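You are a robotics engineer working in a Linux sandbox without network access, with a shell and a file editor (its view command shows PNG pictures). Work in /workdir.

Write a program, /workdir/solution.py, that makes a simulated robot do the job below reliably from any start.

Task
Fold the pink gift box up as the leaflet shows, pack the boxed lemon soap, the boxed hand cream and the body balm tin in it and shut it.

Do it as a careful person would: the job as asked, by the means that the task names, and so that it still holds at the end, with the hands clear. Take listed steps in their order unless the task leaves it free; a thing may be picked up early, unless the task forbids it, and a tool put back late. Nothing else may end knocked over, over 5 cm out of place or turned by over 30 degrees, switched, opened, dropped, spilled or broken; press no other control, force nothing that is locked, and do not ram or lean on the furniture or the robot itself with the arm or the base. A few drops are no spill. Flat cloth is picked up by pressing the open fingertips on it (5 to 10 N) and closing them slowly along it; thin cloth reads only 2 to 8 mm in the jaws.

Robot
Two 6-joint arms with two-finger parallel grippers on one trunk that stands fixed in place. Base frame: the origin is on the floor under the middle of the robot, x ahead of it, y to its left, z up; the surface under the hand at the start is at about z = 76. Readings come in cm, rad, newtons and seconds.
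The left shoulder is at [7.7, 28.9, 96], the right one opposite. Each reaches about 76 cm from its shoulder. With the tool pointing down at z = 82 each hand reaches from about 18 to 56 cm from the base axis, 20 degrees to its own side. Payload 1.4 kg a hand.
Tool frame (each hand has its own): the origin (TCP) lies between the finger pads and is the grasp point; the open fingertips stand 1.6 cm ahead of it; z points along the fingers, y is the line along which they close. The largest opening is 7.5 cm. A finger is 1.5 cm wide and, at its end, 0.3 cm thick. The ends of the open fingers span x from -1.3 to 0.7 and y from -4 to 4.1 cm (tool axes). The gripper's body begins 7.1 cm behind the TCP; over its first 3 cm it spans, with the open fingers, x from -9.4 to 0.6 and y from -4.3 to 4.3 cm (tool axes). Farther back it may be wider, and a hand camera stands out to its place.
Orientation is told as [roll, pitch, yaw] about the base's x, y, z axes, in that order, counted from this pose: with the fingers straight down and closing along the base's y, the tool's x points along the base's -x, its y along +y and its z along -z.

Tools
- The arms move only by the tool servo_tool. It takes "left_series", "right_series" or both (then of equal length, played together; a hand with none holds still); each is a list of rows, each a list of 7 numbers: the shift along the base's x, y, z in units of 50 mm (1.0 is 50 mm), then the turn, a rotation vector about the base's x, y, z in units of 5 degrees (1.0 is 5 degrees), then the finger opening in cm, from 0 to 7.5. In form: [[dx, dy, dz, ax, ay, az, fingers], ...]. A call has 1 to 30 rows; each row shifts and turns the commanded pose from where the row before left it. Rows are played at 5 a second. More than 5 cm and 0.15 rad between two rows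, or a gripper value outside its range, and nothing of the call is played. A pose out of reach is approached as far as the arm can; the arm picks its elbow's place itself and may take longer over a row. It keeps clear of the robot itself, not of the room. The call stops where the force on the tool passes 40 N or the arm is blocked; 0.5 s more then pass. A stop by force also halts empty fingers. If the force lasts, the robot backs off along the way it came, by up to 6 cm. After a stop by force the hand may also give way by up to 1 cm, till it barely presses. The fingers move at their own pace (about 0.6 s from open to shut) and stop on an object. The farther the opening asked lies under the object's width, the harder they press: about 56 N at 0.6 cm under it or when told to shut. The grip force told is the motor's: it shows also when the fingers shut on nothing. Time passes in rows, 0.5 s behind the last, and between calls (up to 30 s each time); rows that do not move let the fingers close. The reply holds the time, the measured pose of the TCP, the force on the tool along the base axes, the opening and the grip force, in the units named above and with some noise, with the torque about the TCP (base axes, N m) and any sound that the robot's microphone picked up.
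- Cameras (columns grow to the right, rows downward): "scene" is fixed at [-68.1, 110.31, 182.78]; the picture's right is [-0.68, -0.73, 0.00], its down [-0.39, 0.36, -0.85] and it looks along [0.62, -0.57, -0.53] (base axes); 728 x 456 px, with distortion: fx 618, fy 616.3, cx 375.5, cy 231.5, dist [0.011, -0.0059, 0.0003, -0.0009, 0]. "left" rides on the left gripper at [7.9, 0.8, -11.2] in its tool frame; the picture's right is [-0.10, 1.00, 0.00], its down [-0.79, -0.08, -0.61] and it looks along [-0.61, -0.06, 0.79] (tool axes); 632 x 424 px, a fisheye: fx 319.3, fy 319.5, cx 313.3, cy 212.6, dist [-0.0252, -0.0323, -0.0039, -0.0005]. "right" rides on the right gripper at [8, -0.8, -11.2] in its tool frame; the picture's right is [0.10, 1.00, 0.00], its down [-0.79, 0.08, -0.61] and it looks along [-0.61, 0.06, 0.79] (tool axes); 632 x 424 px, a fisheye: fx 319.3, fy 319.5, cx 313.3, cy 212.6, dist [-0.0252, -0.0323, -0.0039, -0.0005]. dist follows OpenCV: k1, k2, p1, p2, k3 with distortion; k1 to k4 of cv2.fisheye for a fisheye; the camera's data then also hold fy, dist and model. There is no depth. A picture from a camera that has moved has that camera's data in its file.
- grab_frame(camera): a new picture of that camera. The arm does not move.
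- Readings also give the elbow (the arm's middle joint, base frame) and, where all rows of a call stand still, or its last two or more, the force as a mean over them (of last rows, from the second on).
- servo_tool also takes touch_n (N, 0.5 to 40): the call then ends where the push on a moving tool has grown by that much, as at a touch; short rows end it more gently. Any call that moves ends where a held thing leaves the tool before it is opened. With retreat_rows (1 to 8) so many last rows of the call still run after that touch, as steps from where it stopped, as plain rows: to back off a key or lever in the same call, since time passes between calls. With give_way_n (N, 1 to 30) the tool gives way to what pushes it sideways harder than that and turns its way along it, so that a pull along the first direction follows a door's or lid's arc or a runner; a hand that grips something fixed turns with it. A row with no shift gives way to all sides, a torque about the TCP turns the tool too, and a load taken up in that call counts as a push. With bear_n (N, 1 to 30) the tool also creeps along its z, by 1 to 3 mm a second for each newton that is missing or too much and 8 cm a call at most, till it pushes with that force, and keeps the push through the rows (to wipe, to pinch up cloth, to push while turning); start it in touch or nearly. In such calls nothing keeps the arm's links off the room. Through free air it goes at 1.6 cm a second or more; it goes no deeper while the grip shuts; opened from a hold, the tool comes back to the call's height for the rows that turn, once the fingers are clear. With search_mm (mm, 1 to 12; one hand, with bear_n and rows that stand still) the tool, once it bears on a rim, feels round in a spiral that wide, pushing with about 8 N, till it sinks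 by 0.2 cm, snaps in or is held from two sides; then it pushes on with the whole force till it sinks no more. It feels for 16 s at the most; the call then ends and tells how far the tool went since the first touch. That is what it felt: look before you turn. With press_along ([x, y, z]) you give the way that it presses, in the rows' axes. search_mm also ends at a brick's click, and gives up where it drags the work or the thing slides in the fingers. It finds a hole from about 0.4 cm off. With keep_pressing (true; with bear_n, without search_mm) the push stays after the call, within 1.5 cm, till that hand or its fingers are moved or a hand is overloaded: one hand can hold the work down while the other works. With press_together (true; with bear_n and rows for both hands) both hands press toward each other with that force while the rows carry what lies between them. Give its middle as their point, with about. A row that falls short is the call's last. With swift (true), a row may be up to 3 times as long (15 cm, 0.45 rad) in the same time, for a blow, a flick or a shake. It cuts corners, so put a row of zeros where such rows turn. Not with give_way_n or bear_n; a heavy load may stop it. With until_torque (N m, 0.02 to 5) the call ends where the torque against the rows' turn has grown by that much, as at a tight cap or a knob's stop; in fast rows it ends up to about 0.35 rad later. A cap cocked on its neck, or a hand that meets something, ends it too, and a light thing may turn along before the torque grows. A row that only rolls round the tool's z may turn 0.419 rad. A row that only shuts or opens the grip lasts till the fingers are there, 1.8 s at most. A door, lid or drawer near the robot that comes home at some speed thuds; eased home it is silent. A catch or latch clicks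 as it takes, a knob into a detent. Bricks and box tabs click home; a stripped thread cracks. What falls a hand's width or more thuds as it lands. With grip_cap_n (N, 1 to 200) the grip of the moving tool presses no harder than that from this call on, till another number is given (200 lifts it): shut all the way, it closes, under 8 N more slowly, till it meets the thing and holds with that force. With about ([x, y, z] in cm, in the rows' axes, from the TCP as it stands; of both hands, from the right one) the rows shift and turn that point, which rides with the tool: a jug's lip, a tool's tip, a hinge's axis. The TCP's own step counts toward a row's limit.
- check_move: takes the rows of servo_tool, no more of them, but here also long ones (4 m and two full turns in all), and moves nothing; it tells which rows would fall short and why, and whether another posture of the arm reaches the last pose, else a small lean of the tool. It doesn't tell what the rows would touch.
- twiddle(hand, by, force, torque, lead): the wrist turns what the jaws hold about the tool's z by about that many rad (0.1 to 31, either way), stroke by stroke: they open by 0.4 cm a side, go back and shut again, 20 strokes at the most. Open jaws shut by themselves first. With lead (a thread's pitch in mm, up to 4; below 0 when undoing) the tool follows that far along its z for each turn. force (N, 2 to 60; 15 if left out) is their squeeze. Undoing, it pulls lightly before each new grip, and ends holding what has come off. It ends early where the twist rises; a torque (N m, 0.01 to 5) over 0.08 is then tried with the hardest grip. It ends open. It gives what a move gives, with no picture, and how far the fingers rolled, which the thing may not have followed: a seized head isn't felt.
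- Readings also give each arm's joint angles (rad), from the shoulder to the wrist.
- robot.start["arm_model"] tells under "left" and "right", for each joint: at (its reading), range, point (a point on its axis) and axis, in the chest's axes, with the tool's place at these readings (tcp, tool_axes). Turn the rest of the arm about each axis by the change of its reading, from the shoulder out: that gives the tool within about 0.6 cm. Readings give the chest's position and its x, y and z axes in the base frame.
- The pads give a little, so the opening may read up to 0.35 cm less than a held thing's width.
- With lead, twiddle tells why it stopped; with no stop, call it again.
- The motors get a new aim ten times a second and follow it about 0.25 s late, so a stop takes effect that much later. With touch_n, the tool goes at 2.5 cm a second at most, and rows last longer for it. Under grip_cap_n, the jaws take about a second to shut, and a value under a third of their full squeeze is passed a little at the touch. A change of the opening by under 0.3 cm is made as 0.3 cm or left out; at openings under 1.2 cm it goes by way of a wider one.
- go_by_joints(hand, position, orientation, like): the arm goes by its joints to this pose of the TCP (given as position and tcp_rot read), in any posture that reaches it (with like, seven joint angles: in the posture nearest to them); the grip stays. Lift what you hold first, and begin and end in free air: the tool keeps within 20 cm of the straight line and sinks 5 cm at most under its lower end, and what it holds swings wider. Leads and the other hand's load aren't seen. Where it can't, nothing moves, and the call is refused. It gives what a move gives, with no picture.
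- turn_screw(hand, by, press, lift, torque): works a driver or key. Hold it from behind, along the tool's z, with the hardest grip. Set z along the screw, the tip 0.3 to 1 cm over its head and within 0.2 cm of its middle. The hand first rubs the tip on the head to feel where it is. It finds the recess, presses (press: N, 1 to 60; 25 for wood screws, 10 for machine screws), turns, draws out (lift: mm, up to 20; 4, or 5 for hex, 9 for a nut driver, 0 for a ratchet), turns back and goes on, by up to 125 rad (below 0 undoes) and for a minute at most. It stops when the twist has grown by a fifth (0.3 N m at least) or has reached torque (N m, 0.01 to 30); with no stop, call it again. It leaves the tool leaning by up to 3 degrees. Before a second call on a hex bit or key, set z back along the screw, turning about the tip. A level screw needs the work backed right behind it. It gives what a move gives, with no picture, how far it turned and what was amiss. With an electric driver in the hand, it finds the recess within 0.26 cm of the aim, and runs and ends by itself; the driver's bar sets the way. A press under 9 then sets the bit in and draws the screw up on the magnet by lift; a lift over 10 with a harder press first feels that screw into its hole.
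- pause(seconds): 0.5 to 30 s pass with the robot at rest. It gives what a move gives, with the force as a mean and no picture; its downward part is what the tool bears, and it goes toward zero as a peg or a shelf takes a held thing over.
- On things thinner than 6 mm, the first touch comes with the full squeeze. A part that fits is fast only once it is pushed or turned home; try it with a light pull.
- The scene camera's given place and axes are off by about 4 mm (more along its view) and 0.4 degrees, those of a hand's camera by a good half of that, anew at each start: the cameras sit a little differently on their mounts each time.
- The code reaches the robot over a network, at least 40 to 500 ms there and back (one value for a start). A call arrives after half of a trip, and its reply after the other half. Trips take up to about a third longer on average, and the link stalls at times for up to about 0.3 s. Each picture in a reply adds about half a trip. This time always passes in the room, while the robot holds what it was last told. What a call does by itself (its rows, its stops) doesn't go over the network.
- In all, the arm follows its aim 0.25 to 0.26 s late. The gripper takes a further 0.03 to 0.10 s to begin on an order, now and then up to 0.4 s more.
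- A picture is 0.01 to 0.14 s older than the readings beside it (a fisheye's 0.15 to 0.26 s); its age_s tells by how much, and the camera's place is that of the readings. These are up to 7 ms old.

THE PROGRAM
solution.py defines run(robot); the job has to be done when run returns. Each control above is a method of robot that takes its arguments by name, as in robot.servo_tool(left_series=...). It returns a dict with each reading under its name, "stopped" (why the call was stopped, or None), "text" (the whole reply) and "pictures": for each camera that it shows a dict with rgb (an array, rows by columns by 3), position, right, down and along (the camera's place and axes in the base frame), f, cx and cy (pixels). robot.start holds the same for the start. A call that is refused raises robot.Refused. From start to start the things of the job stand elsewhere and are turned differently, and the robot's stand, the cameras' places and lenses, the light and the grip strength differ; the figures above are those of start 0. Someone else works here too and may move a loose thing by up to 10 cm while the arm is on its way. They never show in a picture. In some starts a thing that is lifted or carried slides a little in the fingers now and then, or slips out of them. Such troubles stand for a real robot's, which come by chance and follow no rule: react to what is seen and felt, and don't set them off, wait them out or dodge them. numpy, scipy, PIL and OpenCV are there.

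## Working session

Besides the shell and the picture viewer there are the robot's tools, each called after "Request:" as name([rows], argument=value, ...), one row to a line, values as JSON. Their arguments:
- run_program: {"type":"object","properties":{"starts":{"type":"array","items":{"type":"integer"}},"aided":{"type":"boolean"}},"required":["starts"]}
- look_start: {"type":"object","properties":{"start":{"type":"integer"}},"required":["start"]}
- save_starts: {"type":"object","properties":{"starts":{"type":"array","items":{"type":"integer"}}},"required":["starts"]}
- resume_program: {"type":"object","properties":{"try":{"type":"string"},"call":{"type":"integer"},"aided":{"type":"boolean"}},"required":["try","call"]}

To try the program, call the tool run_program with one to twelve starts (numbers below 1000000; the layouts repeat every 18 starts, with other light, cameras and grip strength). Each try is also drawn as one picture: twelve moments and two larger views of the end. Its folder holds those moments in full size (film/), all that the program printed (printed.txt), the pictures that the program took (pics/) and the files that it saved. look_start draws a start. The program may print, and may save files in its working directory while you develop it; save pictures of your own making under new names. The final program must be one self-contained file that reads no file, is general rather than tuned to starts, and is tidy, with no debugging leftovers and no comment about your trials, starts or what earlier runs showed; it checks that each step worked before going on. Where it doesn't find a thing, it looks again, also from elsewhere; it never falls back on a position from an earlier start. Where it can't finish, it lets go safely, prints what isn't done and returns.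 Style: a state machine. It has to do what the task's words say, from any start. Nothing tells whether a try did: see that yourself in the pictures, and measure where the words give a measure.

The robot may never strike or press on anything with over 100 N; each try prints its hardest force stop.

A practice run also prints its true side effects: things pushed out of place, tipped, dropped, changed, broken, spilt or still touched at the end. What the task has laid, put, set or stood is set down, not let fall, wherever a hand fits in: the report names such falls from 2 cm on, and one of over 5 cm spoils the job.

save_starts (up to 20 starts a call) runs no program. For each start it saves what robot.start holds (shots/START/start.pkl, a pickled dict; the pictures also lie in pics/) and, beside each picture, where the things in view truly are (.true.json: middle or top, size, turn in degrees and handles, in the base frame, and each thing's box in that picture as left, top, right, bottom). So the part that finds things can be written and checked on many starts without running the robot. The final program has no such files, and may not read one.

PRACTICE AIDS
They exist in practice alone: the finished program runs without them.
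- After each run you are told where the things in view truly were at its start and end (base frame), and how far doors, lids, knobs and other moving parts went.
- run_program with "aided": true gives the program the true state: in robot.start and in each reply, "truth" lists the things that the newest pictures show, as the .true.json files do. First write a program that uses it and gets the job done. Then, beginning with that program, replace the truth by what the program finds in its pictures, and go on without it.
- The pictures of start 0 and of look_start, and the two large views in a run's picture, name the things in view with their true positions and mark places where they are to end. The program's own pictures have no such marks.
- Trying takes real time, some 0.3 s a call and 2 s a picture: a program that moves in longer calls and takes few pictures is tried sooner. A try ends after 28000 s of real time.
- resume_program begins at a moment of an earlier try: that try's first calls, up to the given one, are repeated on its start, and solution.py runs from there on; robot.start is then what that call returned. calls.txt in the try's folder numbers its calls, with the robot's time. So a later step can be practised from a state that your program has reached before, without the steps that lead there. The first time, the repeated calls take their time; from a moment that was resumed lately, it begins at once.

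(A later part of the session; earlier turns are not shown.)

Request:
run_program(starts=[56,60,70,67,68,71], aided=true)

```text
start 56: the program ran to its end; ended at 128 s after 57 calls; force stops 0; side effects: none; picture: runs/087_start56/film.png
truly, at the start (base frame, cm): pink gift box middle [34.8, 12.8, 76.1], turned -177.0 degrees; boxed lemon soap middle [56.8, -17.3, 78.3], turned 91.0 degrees; pink gift box inside top [34.8, 12.6, 76.3], turned -177.0 degrees; boxed hand cream middle [57.0, -3.3, 78.3], turned 91.0 degrees; body balm tin middle [57.2, 9.2, 78.2], turned 89.0 degrees; pink gift box right side middle [23.1, 12.2, 76.1], turned to 0.0 degrees (shut 90.0, open 0.0); pink gift box front wall middle [34.3, 24.0, 76.1], turned to -0.0 degrees (shut 90.0, open 0.0); pink gift box right front ear middle [22.6, 23.5, 76.1], turned to -0.0 degrees (shut 90.0, open 0.0); pink gift box wall top middle [34.2, 26.9, 76.1], turned to -0.0 degrees (shut 90.0, open 0.0); pink gift box back wall middle [35.4, 1.6, 76.1], turned to -0.0 degrees (shut 90.0, open 0.0); pink gift box right back ear middle [23.7, 1.1, 76.1], turned to 0.0 degrees (shut 90.0, open 0.0); pink gift box inner wall middle [34.0, 29.7, 76.1], turned to -0.0 degrees (shut 90.0, open 0.0); pink gift box left side middle [46.5, 13.3, 76.1], turned to 0.0 degrees (shut 90.0, open 0.0); pink gift box left front ear middle [46.0, 24.6, 76.1], turned to -0.0 degrees (shut 90.0, open 0.0); pink gift box left back ear middle [47.0, 2.2, 76.1], turned to 0.0 degrees (shut 90.0, open 0.0); pink gift box lid flap middle [36.3, -19.4, 76.1], turned to 0.0 degrees (shut 90.0, open 0.0)
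truly, at the end (base frame, cm): pink gift box middle [33.1, -5.4, 76.1], turned 178.0 degrees; boxed lemon soap middle [56.8, -17.3, 78.3], turned 91.0 degrees; pink gift box inside top [33.1, -5.6, 76.3], turned 178.0 degrees; boxed hand cream middle [57.0, -3.3, 78.3], turned 91.0 degrees; body balm tin middle [57.2, 9.2, 78.2], turned 89.0 degrees; pink gift box left side middle [44.8, -5.9, 76.6], turned to 9.9 degrees (shut 90.0, open 0.0); pink gift box left back ear middle [44.3, -17.1, 76.6], turned to 0.2 degrees (shut 90.0, open 0.0); pink gift box back wall middle [32.6, -16.6, 76.2], turned to 0.1 degrees (shut 90.0, open 0.0); gift board middle [57.0, -4.8, 76.5], turned 89.0 degrees; pink gift box left front ear middle [45.2, 5.3, 76.6], turned to 0.2 degrees (shut 90.0, open 0.0); pink gift box front wall middle [33.5, 5.8, 76.2], turned to 0.1 degrees (shut 90.0, open 0.0); pink gift box left lid wing middle [42.8, -28.1, 76.2], turned to 0.2 degrees (shut 90.0, open 0.0); pink gift box wall top middle [33.7, 8.7, 76.2], turned to -0.0 degrees (shut 90.0, open 0.0); pink gift box lid middle [32.2, -27.3, 76.2], turned to -0.1 degrees (shut 90.0, open 0.0); pink gift box right side middle [21.4, -4.9, 76.2], turned to 0.2 degrees (shut 90.0, open 0.0); pink gift box inner wall middle [33.8, 11.5, 76.2], turned to 0.0 degrees (shut 90.0, open 0.0)
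truly, parts that move: pink gift box right side turns from 90 (shut) to 0 (open) degrees: 0 at the start, 0 to 0.2 on the way, 0.2 at the end; pink gift box front wall turns from 90 (shut) to 0 (open) degrees: -0 at the start, -0 to 0.1 on the way, 0.1 at the end; pink gift box right front ear turns from 90 (shut) to 0 (open) degrees: -0 at the start, -0 to 0.2 on the way, 0.2 at the end; pink gift box wall top turns from 90 (shut) to 0 (open) degrees: -0 at the start, -0 to -0 on the way, -0 at the end; pink gift box back wall turns from 90 (shut) to 0 (open) degrees: -0 at the start, -0 to 0.2 on the way, 0.1 at the end; pink gift box right back ear turns from 90 (shut) to 0 (open) degrees: 0 at the start, 0 to 0.2 on the way, 0.2 at the end; pink gift box inner wall turns from 90 (shut) to 0 (open) degrees: -0 at the start, -0 to -0 on the way, 0 at the end; pink gift box left side turns from 90 (shut) to 0 (open) degrees: 0 at the start, 0 to 26.9 on the way, 9.9 at the end

start 60: the program ran to its end; ended at 97 s after 39 calls; force stops 0; side effects: none; picture: runs/087_start60/film.png
truly, at the start (base frame, cm): pink gift box middle [37.3, -0.8, 76.1], turned 165.0 degrees; boxed lemon soap middle [60.7, 3.9, 78.3], turned -92.0 degrees; pink gift box inside top [37.3, -1.0, 76.3], turned 165.0 degrees; boxed hand cream middle [59.8, -10.1, 78.3], turned -92.0 degrees; body balm tin middle [59.0, -22.6, 78.2], turned -94.0 degrees; pink gift box lid middle [31.8, -22.0, 76.1], turned to -0.0 degrees (shut 90.0, open 0.0); pink gift box back wall middle [34.5, -11.7, 76.1], turned to -0.0 degrees (shut 90.0, open 0.0); pink gift box left lid wing middle [42.0, -25.1, 76.1], turned to 0.0 degrees (shut 90.0, open 0.0); pink gift box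 left back ear middle [45.8, -14.6, 76.1], turned to 0.0 degrees (shut 90.0, open 0.0); pink gift box right lid wing middle [21.4, -19.7, 76.1], turned to 0.0 degrees (shut 90.0, open 0.0); pink gift box right front ear middle [28.9, 13.0, 76.1], turned to -0.0 degrees (shut 90.0, open 0.0); pink gift box lid flap middle [29.2, -32.0, 76.1], turned to 0.0 degrees (shut 90.0, open 0.0); pink gift box right side middle [26.0, 2.1, 76.1], turned to 0.0 degrees (shut 90.0, open 0.0); pink gift box right back ear middle [23.2, -8.7, 76.1], turned to 0.0 degrees (shut 90.0, open 0.0); pink gift box front wall middle [40.2, 10.0, 76.1], turned to -0.0 degrees (shut 90.0, open 0.0); pink gift box wall top middle [40.9, 12.8, 76.1], turned to -0.0 degrees (shut 90.0, open 0.0)
truly, at the end (base frame, cm): pink gift box middle [34.6, -5.5, 76.1], turned 163.0 degrees; boxed lemon soap middle [60.7, 3.9, 78.3], turned -92.0 degrees; pink gift box inside top [34.5, -5.7, 76.3], turned 163.0 degrees; boxed hand cream middle [59.8, -10.1, 78.3], turned -92.0 degrees; body balm tin middle [59.0, -22.6, 78.2], turned -94.0 degrees; pink gift box left side middle [45.8, -9.0, 76.4], turned to 6.6 degrees (shut 90.0, open 0.0); pink gift box left back ear middle [42.5, -19.6, 76.5], turned to 0.2 degrees (shut 90.0, open 0.0); pink gift box back wall middle [31.3, -16.2, 76.2], turned to 0.0 degrees (shut 90.0, open 0.0); pink gift box left front ear middle [49.1, 1.8, 76.4], turned to 0.0 degrees (shut 90.0, open 0.0); gift board middle [59.9, -8.6, 76.5], turned -94.0 degrees; pink gift box front wall middle [37.9, 5.2, 76.2], turned to 0.2 degrees (shut 90.0, open 0.0); pink gift box left lid wing middle [38.2, -29.9, 76.2], turned to 0.1 degrees (shut 90.0, open 0.0); pink gift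 box wall top middle [38.7, 8.0, 76.2], turned to 0.0 degrees (shut 90.0, open 0.0); pink gift box lid middle [28.1, -26.5, 76.2], turned to -0.0 degrees (shut 90.0, open 0.0); pink gift box right side middle [23.4, -2.1, 76.2], turned to 0.4 degrees (shut 90.0, open 0.0); pink gift box inner wall middle [39.6, 10.7, 76.2], turned to 0.0 degrees (shut 90.0, open 0.0)
truly, parts that move: pink gift box lid turns from 90 (shut) to 0 (open) degrees: -0 at the start, -0.1 to -0 on the way, -0 at the end; pink gift box back wall turns from 90 (shut) to 0 (open) degrees: -0 at the start, -0 to 0.2 on the way, 0 at the end; pink gift box left lid wing turns from 90 (shut) to 0 (open) degrees: 0 at the start, 0 to 0.1 on the way, 0.1 at the end; pink gift box left back ear turns from 90 (shut) to 0 (open) degrees: 0 at the start, 0 to 0.2 on the way, 0.2 at the end; pink gift box right lid wing turns from 90 (shut) to 0 (open) degrees: 0 at the start, 0 to 0 on the way, 0 at the end; pink gift box right front ear turns from 90 (shut) to 0 (open) degrees: -0 at the start, -0 to -0 on the way, 0 at the end; pink gift box lid flap turns from 90 (shut) to 0 (open) degrees: 0 at the start, 0 to 0 on the way, 0 at the end; pink gift box right side turns from 90 (shut) to 0 (open) degrees: 0 at the start, 0 to 0.4 on the way, 0.4 at the end

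start 70: the program ran to its end; ended at 87 s after 39 calls; force stops 0; side effects: none; picture: runs/087_start70/film.png
truly, at the start (base frame, cm): pink gift box middle [29.8, -14.9, 76.1], turned -159.0 degrees; boxed lemon soap middle [56.6, 7.1, 78.3], turned -85.0 degrees; pink gift box inside top [29.9, -15.1, 76.3], turned -159.0 degrees; boxed hand cream middle [57.4, -6.8, 78.3], turned -85.0 degrees; body balm tin middle [58.1, -19.3, 78.2], turned -87.0 degrees; gift box leaflet middle [45.3, 37.7, 89.3], turned -85.0 degrees; pink gift box back wall middle [33.8, -25.5, 76.1], turned to -0.0 degrees (shut 90.0, open 0.0); pink gift box lid middle [37.5, -35.5, 76.1], turned to 0.0 degrees (shut 90.0, open 0.0); pink gift box right back ear middle [22.8, -29.5, 76.1], turned to 0.0 degrees (shut 90.0, open 0.0); pink gift box left back ear middle [44.7, -21.3, 76.1], turned to 0.0 degrees (shut 90.0, open 0.0); pink gift box right lid wing middle [27.6, -39.5, 76.1], turned to 0.0 degrees (shut 90.0, open 0.0); pink gift box left lid wing middle [47.6, -32.0, 76.1], turned to 0.0 degrees (shut 90.0, open 0.0); pink gift box right side middle [18.8, -19.0, 76.1], turned to 0.0 degrees (shut 90.0, open 0.0); pink gift box left side middle [40.8, -10.8, 76.1], turned to 0.0 degrees (shut 90.0, open 0.0); pink gift box lid flap middle [41.1, -45.1, 76.1], turned to 0.0 degrees (shut 90.0, open 0.0); pink gift box front wall middle [25.9, -4.4, 76.1], turned to -0.0 degrees (shut 90.0, open 0.0)
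truly, at the end (base frame, cm): pink gift box middle [31.6, -7.7, 76.1], turned -161.0 degrees; boxed lemon soap middle [56.6, 7.1, 78.3], turned -85.0 degrees; pink gift box inside top [31.7, -7.9, 76.3], turned -161.0 degrees; boxed hand cream middle [57.4, -6.8, 78.3], turned -85.0 degrees; body balm tin middle [58.1, -19.3, 78.2], turned -87.0 degrees; pink gift box left side middle [42.6, -3.8, 76.6], turned to 9.9 degrees (shut 90.0, open 0.0); pink gift box left back ear middle [46.3, -14.4, 76.6], turned to 0.3 degrees (shut 90.0, open 0.0); pink gift box back wall middle [35.3, -18.3, 76.2], turned to 0.1 degrees (shut 90.0, open 0.0); pink gift box left front ear middle [38.9, 6.8, 76.6], turned to -0.0 degrees (shut 90.0, open 0.0); gift board middle [57.3, -5.3, 76.5], turned -87.0 degrees; pink gift box front wall middle [27.9, 2.9, 76.2], turned to 0.1 degrees (shut 90.0, open 0.0); pink gift box left lid wing middle [49.1, -25.2, 76.2], turned to 0.1 degrees (shut 90.0, open 0.0); pink gift box wall top middle [26.9, 5.6, 76.2], turned to 0.0 degrees (shut 90.0, open 0.0); pink gift box lid middle [38.9, -28.4, 76.2], turned to -0.1 degrees (shut 90.0, open 0.0); pink gift box right side middle [20.6, -11.6, 76.2], turned to 0.2 degrees (shut 90.0, open 0.0); pink gift box inner wall middle [26.0, 8.3, 76.2], turned to -0.0 degrees (shut 90.0, open 0.0)
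truly, parts that move: pink gift box back wall turns from 90 (shut) to 0 (open) degrees: -0 at the start, -0 to 0.1 on the way, 0.1 at the end; pink gift box lid turns from 90 (shut) to 0 (open) degrees: 0 at the start, -0.1 to 0 on the way, -0.1 at the end; pink gift box right back ear turns from 90 (shut) to 0 (open) degrees: 0 at the start, 0 to 0.2 on the way, 0.2 at the end; pink gift box left back ear turns from 90 (shut) to 0 (open) degrees: 0 at the start, 0 to 0.3 on the way, 0.3 at the end; pink gift box right lid wing turns from 90 (shut) to 0 (open) degrees: 0 at the start, 0 to 0.1 on the way, 0.1 at the end; pink gift box left lid wing turns from 90 (shut) to 0 (open) degrees: 0 at the start, 0 to 0.1 on the way, 0.1 at the end; pink gift box right side turns from 90 (shut) to 0 (open) degrees: 0 at the start, 0 to 0.2 on the way, 0.2 at the end; pink gift box left side turns from 90 (shut) to 0 (open) degrees: 0 at the start, 0 to 26.9 on the way, 9.9 at the end

start 67: the program ran to its end; ended at 119 s after 49 calls; force stops 0; side effects: none; picture: runs/087_start67/film.png
truly, at the start (base frame, cm): pink gift box middle [31.8, 6.3, 76.1], turned 156.0 degrees; boxed lemon soap middle [56.9, 12.6, 78.3], turned -93.0 degrees; pink gift box inside top [31.8, 6.1, 76.3], turned 156.0 degrees; boxed hand cream middle [55.8, -1.4, 78.3], turned -93.0 degrees; body balm tin middle [54.8, -13.8, 78.2], turned -95.0 degrees; pink gift box wall top middle [37.7, 19.1, 76.1], turned to -0.0 degrees (shut 90.0, open 0.0); pink gift box front wall middle [36.5, 16.5, 76.1], turned to -0.0 degrees (shut 90.0, open 0.0); pink gift box inner wall middle [38.9, 21.7, 76.1], turned to -0.0 degrees (shut 90.0, open 0.0); pink gift box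 left back ear middle [37.8, -8.7, 76.1], turned to 0.0 degrees (shut 90.0, open 0.0); pink gift box left lid wing middle [32.3, -18.4, 76.1], turned to 0.0 degrees (shut 90.0, open 0.0); pink gift box back wall middle [27.2, -3.9, 76.1], turned to -0.0 degrees (shut 90.0, open 0.0); pink gift box right front ear middle [25.8, 21.4, 76.1], turned to -0.0 degrees (shut 90.0, open 0.0); pink gift box lid middle [22.7, -13.7, 76.1], turned to -0.0 degrees (shut 90.0, open 0.0); pink gift box right side middle [21.2, 11.2, 76.1], turned to 0.0 degrees (shut 90.0, open 0.0); pink gift box left front ear middle [47.1, 11.7, 76.1], turned to -0.0 degrees (shut 90.0, open 0.0); pink gift box left side middle [42.5, 1.4, 76.1], turned to -0.0 degrees (shut 90.0, open 0.0)
truly, at the end (base frame, cm): pink gift box middle [32.9, -5.6, 76.1], turned 151.0 degrees; boxed lemon soap middle [56.9, 12.6, 78.3], turned -93.0 degrees; pink gift box inside top [32.8, -5.7, 76.3], turned 151.0 degrees; boxed hand cream middle [55.8, -1.4, 78.3], turned -93.0 degrees; body balm tin middle [54.8, -13.8, 78.2], turned -95.0 degrees; pink gift box left side middle [43.1, -11.3, 76.6], turned to 9.2 degrees (shut 90.0, open 0.0); pink gift box left back ear middle [37.7, -21.0, 76.6], turned to 0.2 degrees (shut 90.0, open 0.0); pink gift box back wall middle [27.4, -15.4, 76.2], turned to 0.1 degrees (shut 90.0, open 0.0); pink gift box left front ear middle [48.6, -1.4, 76.6], turned to -0.0 degrees (shut 90.0, open 0.0); pink gift box front wall middle [38.4, 4.2, 76.2], turned to 0.1 degrees (shut 90.0, open 0.0); pink gift box left lid wing middle [31.4, -30.2, 76.2], turned to 0.1 degrees (shut 90.0, open 0.0); pink gift box wall top middle [39.8, 6.7, 76.2], turned to -0.0 degrees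 (shut 90.0, open 0.0); gift board middle [55.9, 0.1, 76.5], turned -95.0 degrees; pink gift box lid middle [22.2, -24.7, 76.2], turned to -0.1 degrees (shut 90.0, open 0.0); pink gift box right side middle [22.7, 0.1, 76.2], turned to 0.3 degrees (shut 90.0, open 0.0); pink gift box right front ear middle [28.2, 9.9, 76.2], turned to -0.0 degrees (shut 90.0, open 0.0)
truly, parts that move: pink gift box wall top turns from 90 (shut) to 0 (open) degrees: -0 at the start, -0 to -0 on the way, -0 at the end; pink gift box front wall turns from 90 (shut) to 0 (open) degrees: -0 at the start, -0 to 0.1 on the way, 0.1 at the end; pink gift box inner wall turns from 90 (shut) to 0 (open) degrees: -0 at the start, -0 to -0 on the way, -0 at the end; pink gift box left back ear turns from 90 (shut) to 0 (open) degrees: 0 at the start, 0 to 0.2 on the way, 0.2 at the end; pink gift box left lid wing turns from 90 (shut) to 0 (open) degrees: 0 at the start, 0 to 0.1 on the way, 0.1 at the end; pink gift box back wall turns from 90 (shut) to 0 (open) degrees: -0 at the start, -0 to 0.1 on the way, 0.1 at the end; pink gift box right front ear turns from 90 (shut) to 0 (open) degrees: -0 at the start, -0 to -0 on the way, -0 at the end; pink gift box lid turns from 90 (shut) to 0 (open) degrees: -0 at the start, -0.1 to -0 on the way, -0.1 at the end

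start 68: the program ran to its end; ended at 107 s after 39 calls; force stops 0; side effects: none; picture: runs/087_start68/film.png
truly, at the start (base frame, cm): pink gift box middle [39.0, -9.6, 76.1], turned 170.0 degrees; boxed lemon soap middle [61.9, 11.3, 78.3], turned -91.0 degrees; pink gift box inside top [38.9, -9.8, 76.3], turned 170.0 degrees; boxed hand cream middle [61.1, -2.7, 78.3], turned -91.0 degrees; body balm tin middle [60.5, -15.2, 78.2], turned -93.0 degrees; gift box leaflet middle [44.6, 47.3, 89.3], turned -102.0 degrees; pink gift box back wall middle [36.9, -20.7, 76.1], turned to -0.0 degrees (shut 90.0, open 0.0); pink gift box right back ear middle [25.4, -18.5, 76.1], turned to 0.0 degrees (shut 90.0, open 0.0); pink gift box lid middle [35.0, -31.2, 76.1], turned to 0.0 degrees (shut 90.0, open 0.0); pink gift box right lid wing middle [24.4, -29.6, 76.1], turned to 0.0 degrees (shut 90.0, open 0.0); pink gift box right side middle [27.4, -7.5, 76.1], turned to 0.0 degrees (shut 90.0, open 0.0); pink gift box left back ear middle [48.4, -22.8, 76.1], turned to 0.0 degrees (shut 90.0, open 0.0); pink gift box left lid wing middle [45.4, -33.5, 76.1], turned to 0.0 degrees (shut 90.0, open 0.0); pink gift box lid flap middle [33.1, -41.3, 76.1], turned to 0.0 degrees (shut 90.0, open 0.0); pink gift box left side middle [50.5, -11.8, 76.1], turned to 0.0 degrees (shut 90.0, open 0.0); pink gift box front wall middle [41.0, 1.4, 76.1], turned to -0.0 degrees (shut 90.0, open 0.0)
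truly, at the end (base frame, cm): pink gift box middle [33.6, -7.1, 76.1], turned 170.0 degrees; boxed lemon soap middle [61.9, 11.3, 78.3], turned -91.0 degrees; pink gift box inside top [33.6, -7.3, 76.3], turned 170.0 degrees; boxed hand cream middle [61.1, -2.7, 78.3], turned -91.0 degrees; body balm tin middle [60.5, -15.2, 78.2], turned -93.0 degrees; pink gift box left side middle [45.1, -9.1, 76.6], turned to 9.9 degrees (shut 90.0, open 0.0); pink gift box left back ear middle [43.2, -20.1, 76.6], turned to 0.3 degrees (shut 90.0, open 0.0); pink gift box back wall middle [31.7, -18.2, 76.2], turned to 0.0 degrees (shut 90.0, open 0.0); pink gift box left front ear middle [47.0, 2.0, 76.6], turned to -0.0 degrees (shut 90.0, open 0.0); pink gift box front wall middle [35.5, 4.0, 76.2], turned to 0.1 degrees (shut 90.0, open 0.0); pink gift box left lid wing middle [40.4, -30.8, 76.2], turned to 0.1 degrees (shut 90.0, open 0.0); pink gift box wall top middle [36.0, 6.8, 76.2], turned to 0.0 degrees (shut 90.0, open 0.0); gift board middle [61.2, -1.2, 76.5], turned -93.0 degrees; pink gift box lid middle [29.9, -28.7, 76.2], turned to -0.1 degrees (shut 90.0, open 0.0); pink gift box right side middle [22.0, -5.1, 76.2], turned to 0.3 degrees (shut 90.0, open 0.0); pink gift box inner wall middle [36.4, 9.6, 76.2], turned to 0.0 degrees (shut 90.0, open 0.0)
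truly, parts that move: pink gift box back wall turns from 90 (shut) to 0 (open) degrees: -0 at the start, -0 to 0.2 on the way, 0 at the end; pink gift box right back ear turns from 90 (shut) to 0 (open) degrees: 0 at the start, 0 to 0.2 on the way, 0.2 at the end; pink gift box lid turns from 90 (shut) to 0 (open) degrees: 0 at the start, -0.1 to 0 on the way, -0.1 at the end; pink gift box right lid wing turns from 90 (shut) to 0 (open) degrees: 0 at the start, 0 to 0.1 on the way, 0.1 at the end; pink gift box right side turns from 90 (shut) to 0 (open) degrees: 0 at the start, 0 to 0.3 on the way, 0.3 at the end; pink gift box left back ear turns from 90 (shut) to 0 (open) degrees: 0 at the start, 0 to 0.3 on the way, 0.3 at the end; pink gift box left lid wing turns from 90 (shut) to 0 (open) degrees: 0 at the start, 0 to 0.1 on the way, 0.1 at the end; pink gift box lid flap turns from 90 (shut) to 0 (open) degrees: 0 at the start, 0 to 0 on the way, 0 at the end

start 71: the program ran to its end; ended at 101 s after 39 calls; force stops 0; side effects: none; picture: runs/087_start71/film.png
truly, at the start (base frame, cm): pink gift box middle [38.4, -7.7, 76.1], turned -173.0 degrees; boxed lemon soap middle [59.6, -1.6, 78.3], turned -79.0 degrees; pink gift box inside top [38.4, -7.8, 76.3], turned -173.0 degrees; boxed hand cream middle [61.8, -15.4, 78.3], turned -79.0 degrees; body balm tin middle [63.9, -27.7, 78.2], turned -81.0 degrees; pink gift box right front ear middle [25.5, 2.2, 76.1], turned to -0.0 degrees (shut 90.0, open 0.0); pink gift box inner wall middle [36.4, 9.2, 76.1], turned to -0.0 degrees (shut 90.0, open 0.0); pink gift box wall top middle [36.7, 6.4, 76.1], turned to -0.0 degrees (shut 90.0, open 0.0); pink gift box front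 wall middle [37.1, 3.5, 76.1], turned to -0.0 degrees (shut 90.0, open 0.0); pink gift box right back ear middle [28.1, -20.1, 76.1], turned to 0.0 degrees (shut 90.0, open 0.0); pink gift box back wall middle [39.7, -18.8, 76.1], turned to -0.0 degrees (shut 90.0, open 0.0); pink gift box right lid wing middle [30.4, -31.0, 76.1], turned to 0.0 degrees (shut 90.0, open 0.0); pink gift box lid middle [40.9, -29.4, 76.1], turned to 0.0 degrees (shut 90.0, open 0.0); pink gift box right side middle [26.7, -9.0, 76.1], turned to 0.0 degrees (shut 90.0, open 0.0); pink gift box left back ear middle [51.3, -17.4, 76.1], turned to 0.0 degrees (shut 90.0, open 0.0); pink gift box lid flap middle [42.1, -39.6, 76.1], turned to 0.0 degrees (shut 90.0, open 0.0)
truly, at the end (base frame, cm): pink gift box middle [33.5, -7.0, 76.1], turned -173.0 degrees; boxed lemon soap middle [59.6, -1.6, 78.3], turned -79.0 degrees; pink gift box inside top [33.5, -7.2, 76.3], turned -173.0 degrees; boxed hand cream middle [61.8, -15.4, 78.3], turned -79.0 degrees; body balm tin middle [63.9, -27.7, 78.2], turned -81.0 degrees; pink gift box left side middle [45.1, -5.5, 76.6], turned to 9.7 degrees (shut 90.0, open 0.0); pink gift box left back ear middle [46.5, -16.6, 76.6], turned to 0.2 degrees (shut 90.0, open 0.0); pink gift box back wall middle [35.0, -18.1, 76.2], turned to 0.1 degrees (shut 90.0, open 0.0); pink gift box left front ear middle [43.6, 5.7, 76.6], turned to -0.0 degrees (shut 90.0, open 0.0); pink gift box front wall middle [32.1, 4.1, 76.2], turned to 0.0 degrees (shut 90.0, open 0.0); gift board middle [61.6, -13.9, 76.5], turned -81.0 degrees; pink gift box left lid wing middle [47.0, -27.7, 76.2], turned to 0.0 degrees (shut 90.0, open 0.0); pink gift box wall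 top middle [31.7, 7.0, 76.2], turned to 0.0 degrees (shut 90.0, open 0.0); pink gift box lid middle [36.4, -28.8, 76.2], turned to -0.1 degrees (shut 90.0, open 0.0); pink gift box right side middle [21.9, -8.5, 76.2], turned to 0.2 degrees (shut 90.0, open 0.0); pink gift box inner wall middle [31.3, 9.8, 76.2], turned to 0.0 degrees (shut 90.0, open 0.0)
truly, parts that move: pink gift box right front ear turns from 90 (shut) to 0 (open) degrees: -0 at the start, -0 to -0 on the way, 0 at the end; pink gift box inner wall turns from 90 (shut) to 0 (open) degrees: -0 at the start, -0 to -0 on the way, 0 at the end; pink gift box wall top turns from 90 (shut) to 0 (open) degrees: -0 at the start, -0 to -0 on the way, 0 at the end; pink gift box front wall turns from 90 (shut) to 0 (open) degrees: -0 at the start, -0 to 0.1 on the way, 0 at the end; pink gift box right back ear turns from 90 (shut) to 0 (open) degrees: 0 at the start, 0 to 0.1 on the way, 0.1 at the end; pink gift box back wall turns from 90 (shut) to 0 (open) degrees: -0 at the start, -0 to 0.1 on the way, 0.1 at the end; pink gift box right lid wing turns from 90 (shut) to 0 (open) degrees: 0 at the start, 0 to 0.1 on the way, 0.1 at the end; pink gift box lid turns from 90 (shut) to 0 (open) degrees: 0 at the start, -0.1 to 0 on the way, -0.1 at the end
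```

```bash
cd /workdir/runs; for d in 087*; do echo == $d; grep "wait\|TEXT\|END" $d/log.txt | cut -c1-190; done
```

```text
== 087_start56
   wait 1.3 6.68 [ 1.  1. 22.] 14.0
   wait 2.3 6.58 [ 1.  0. 22.] 22.0
   wait 3.0 6.4 [ 1.  0. 23.] 26.9
END SIDES calls 57 sim 128 real 93 Fs10
== 087_start60
   wait 1.3 6.67 [ 1.  0. 22.] 13.1
   wait 2.3 6.59 [ 1.  0. 22.] 20.6
   wait 3.0 0.0 [-5.  1. 18.] 6.6
END SIDES calls 39 sim 96 real 73 Fs7
== 087_start67
   wait 1.3 6.45 [ 1. -0. 21.] 12.9
   wait 2.3 6.37 [ 0.  0. 22.] 20.7
   wait 3.0 6.29 [ 0.  1. 21.] 25.6
END SIDES calls 49 sim 118 real 84 Fs9
== 087_start68
   wait 1.3 6.57 [ 1.  1. 22.] 13.8
   wait 2.3 6.47 [ 1.  1. 22.] 21.5
   wait 3.0 6.33 [ 0.  0. 23.] 26.5
END SIDES calls 39 sim 106 real 80 Fs10
== 087_start70
   wait 1.3 6.83 [ 0. -0. 21.] 13.9
   wait 2.3 6.74 [ 1.  0. 23.] 22.3
   wait 3.0 6.67 [-0.  0. 22.] 26.9
END SIDES calls 39 sim 87 real 72 Fs10
== 087_start71
   wait 1.3 6.81 [ 1.  0. 21.] 13.0
   wait 2.3 6.73 [ 1. -0. 21.] 21.1
   wait 3.0 6.67 [ 0.  0. 20.] 26.4
END SIDES calls 39 sim 101 real 70 Fs10
```

```bash
cd /workdir/runs; for d in 07[0-9]_* 08[023]_*; do [ -f $d/log.txt ] && awk -v d=$d '/^> loosen_far/{f=1} /^  =/{if(f){match($0,/Fs[0-9]+/); s=s" "substr($0,RSTART,RLENGTH); f=0} if(g){match($0,/Fs[0-9]+/); s=s" ->"substr($0,RSTART,RLENGTH); g=0}} /^> lift_side 1/{g=1} END{if(s) print d, s}' $d/log.txt; done | column -c 200
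```

```text
bash: column: command not found
```

```bash
cd /workdir/runs; for d in 07[0-9]_* 08[023]_*; do [ -f $d/log.txt ] && awk -v d=$d '/^> loosen_far/{f=1} /^  =/{if(f){match($0,/Fs[0-9]+/); s=s" "substr($0,RSTART+2,RLENGTH-2); f=0} if(g){match($0,/Fs[0-9]+/); s=s" ->"substr($0,RSTART+2,RLENGTH-2); g=0}} /^> lift_side 1/{g=1} END{if(s) printf "%s | ", s}' $d/log.txt; done
```

```text
 11 16 |  11 16 |  11 15 |  6 7 8 |  8 9 |  7 10 |  11 16 |  14 |  4 7 |   7 |  13 |  11 |  11 16 |  8 12 |  11 18 |  11 15 |  14 |  8 12 | 
```

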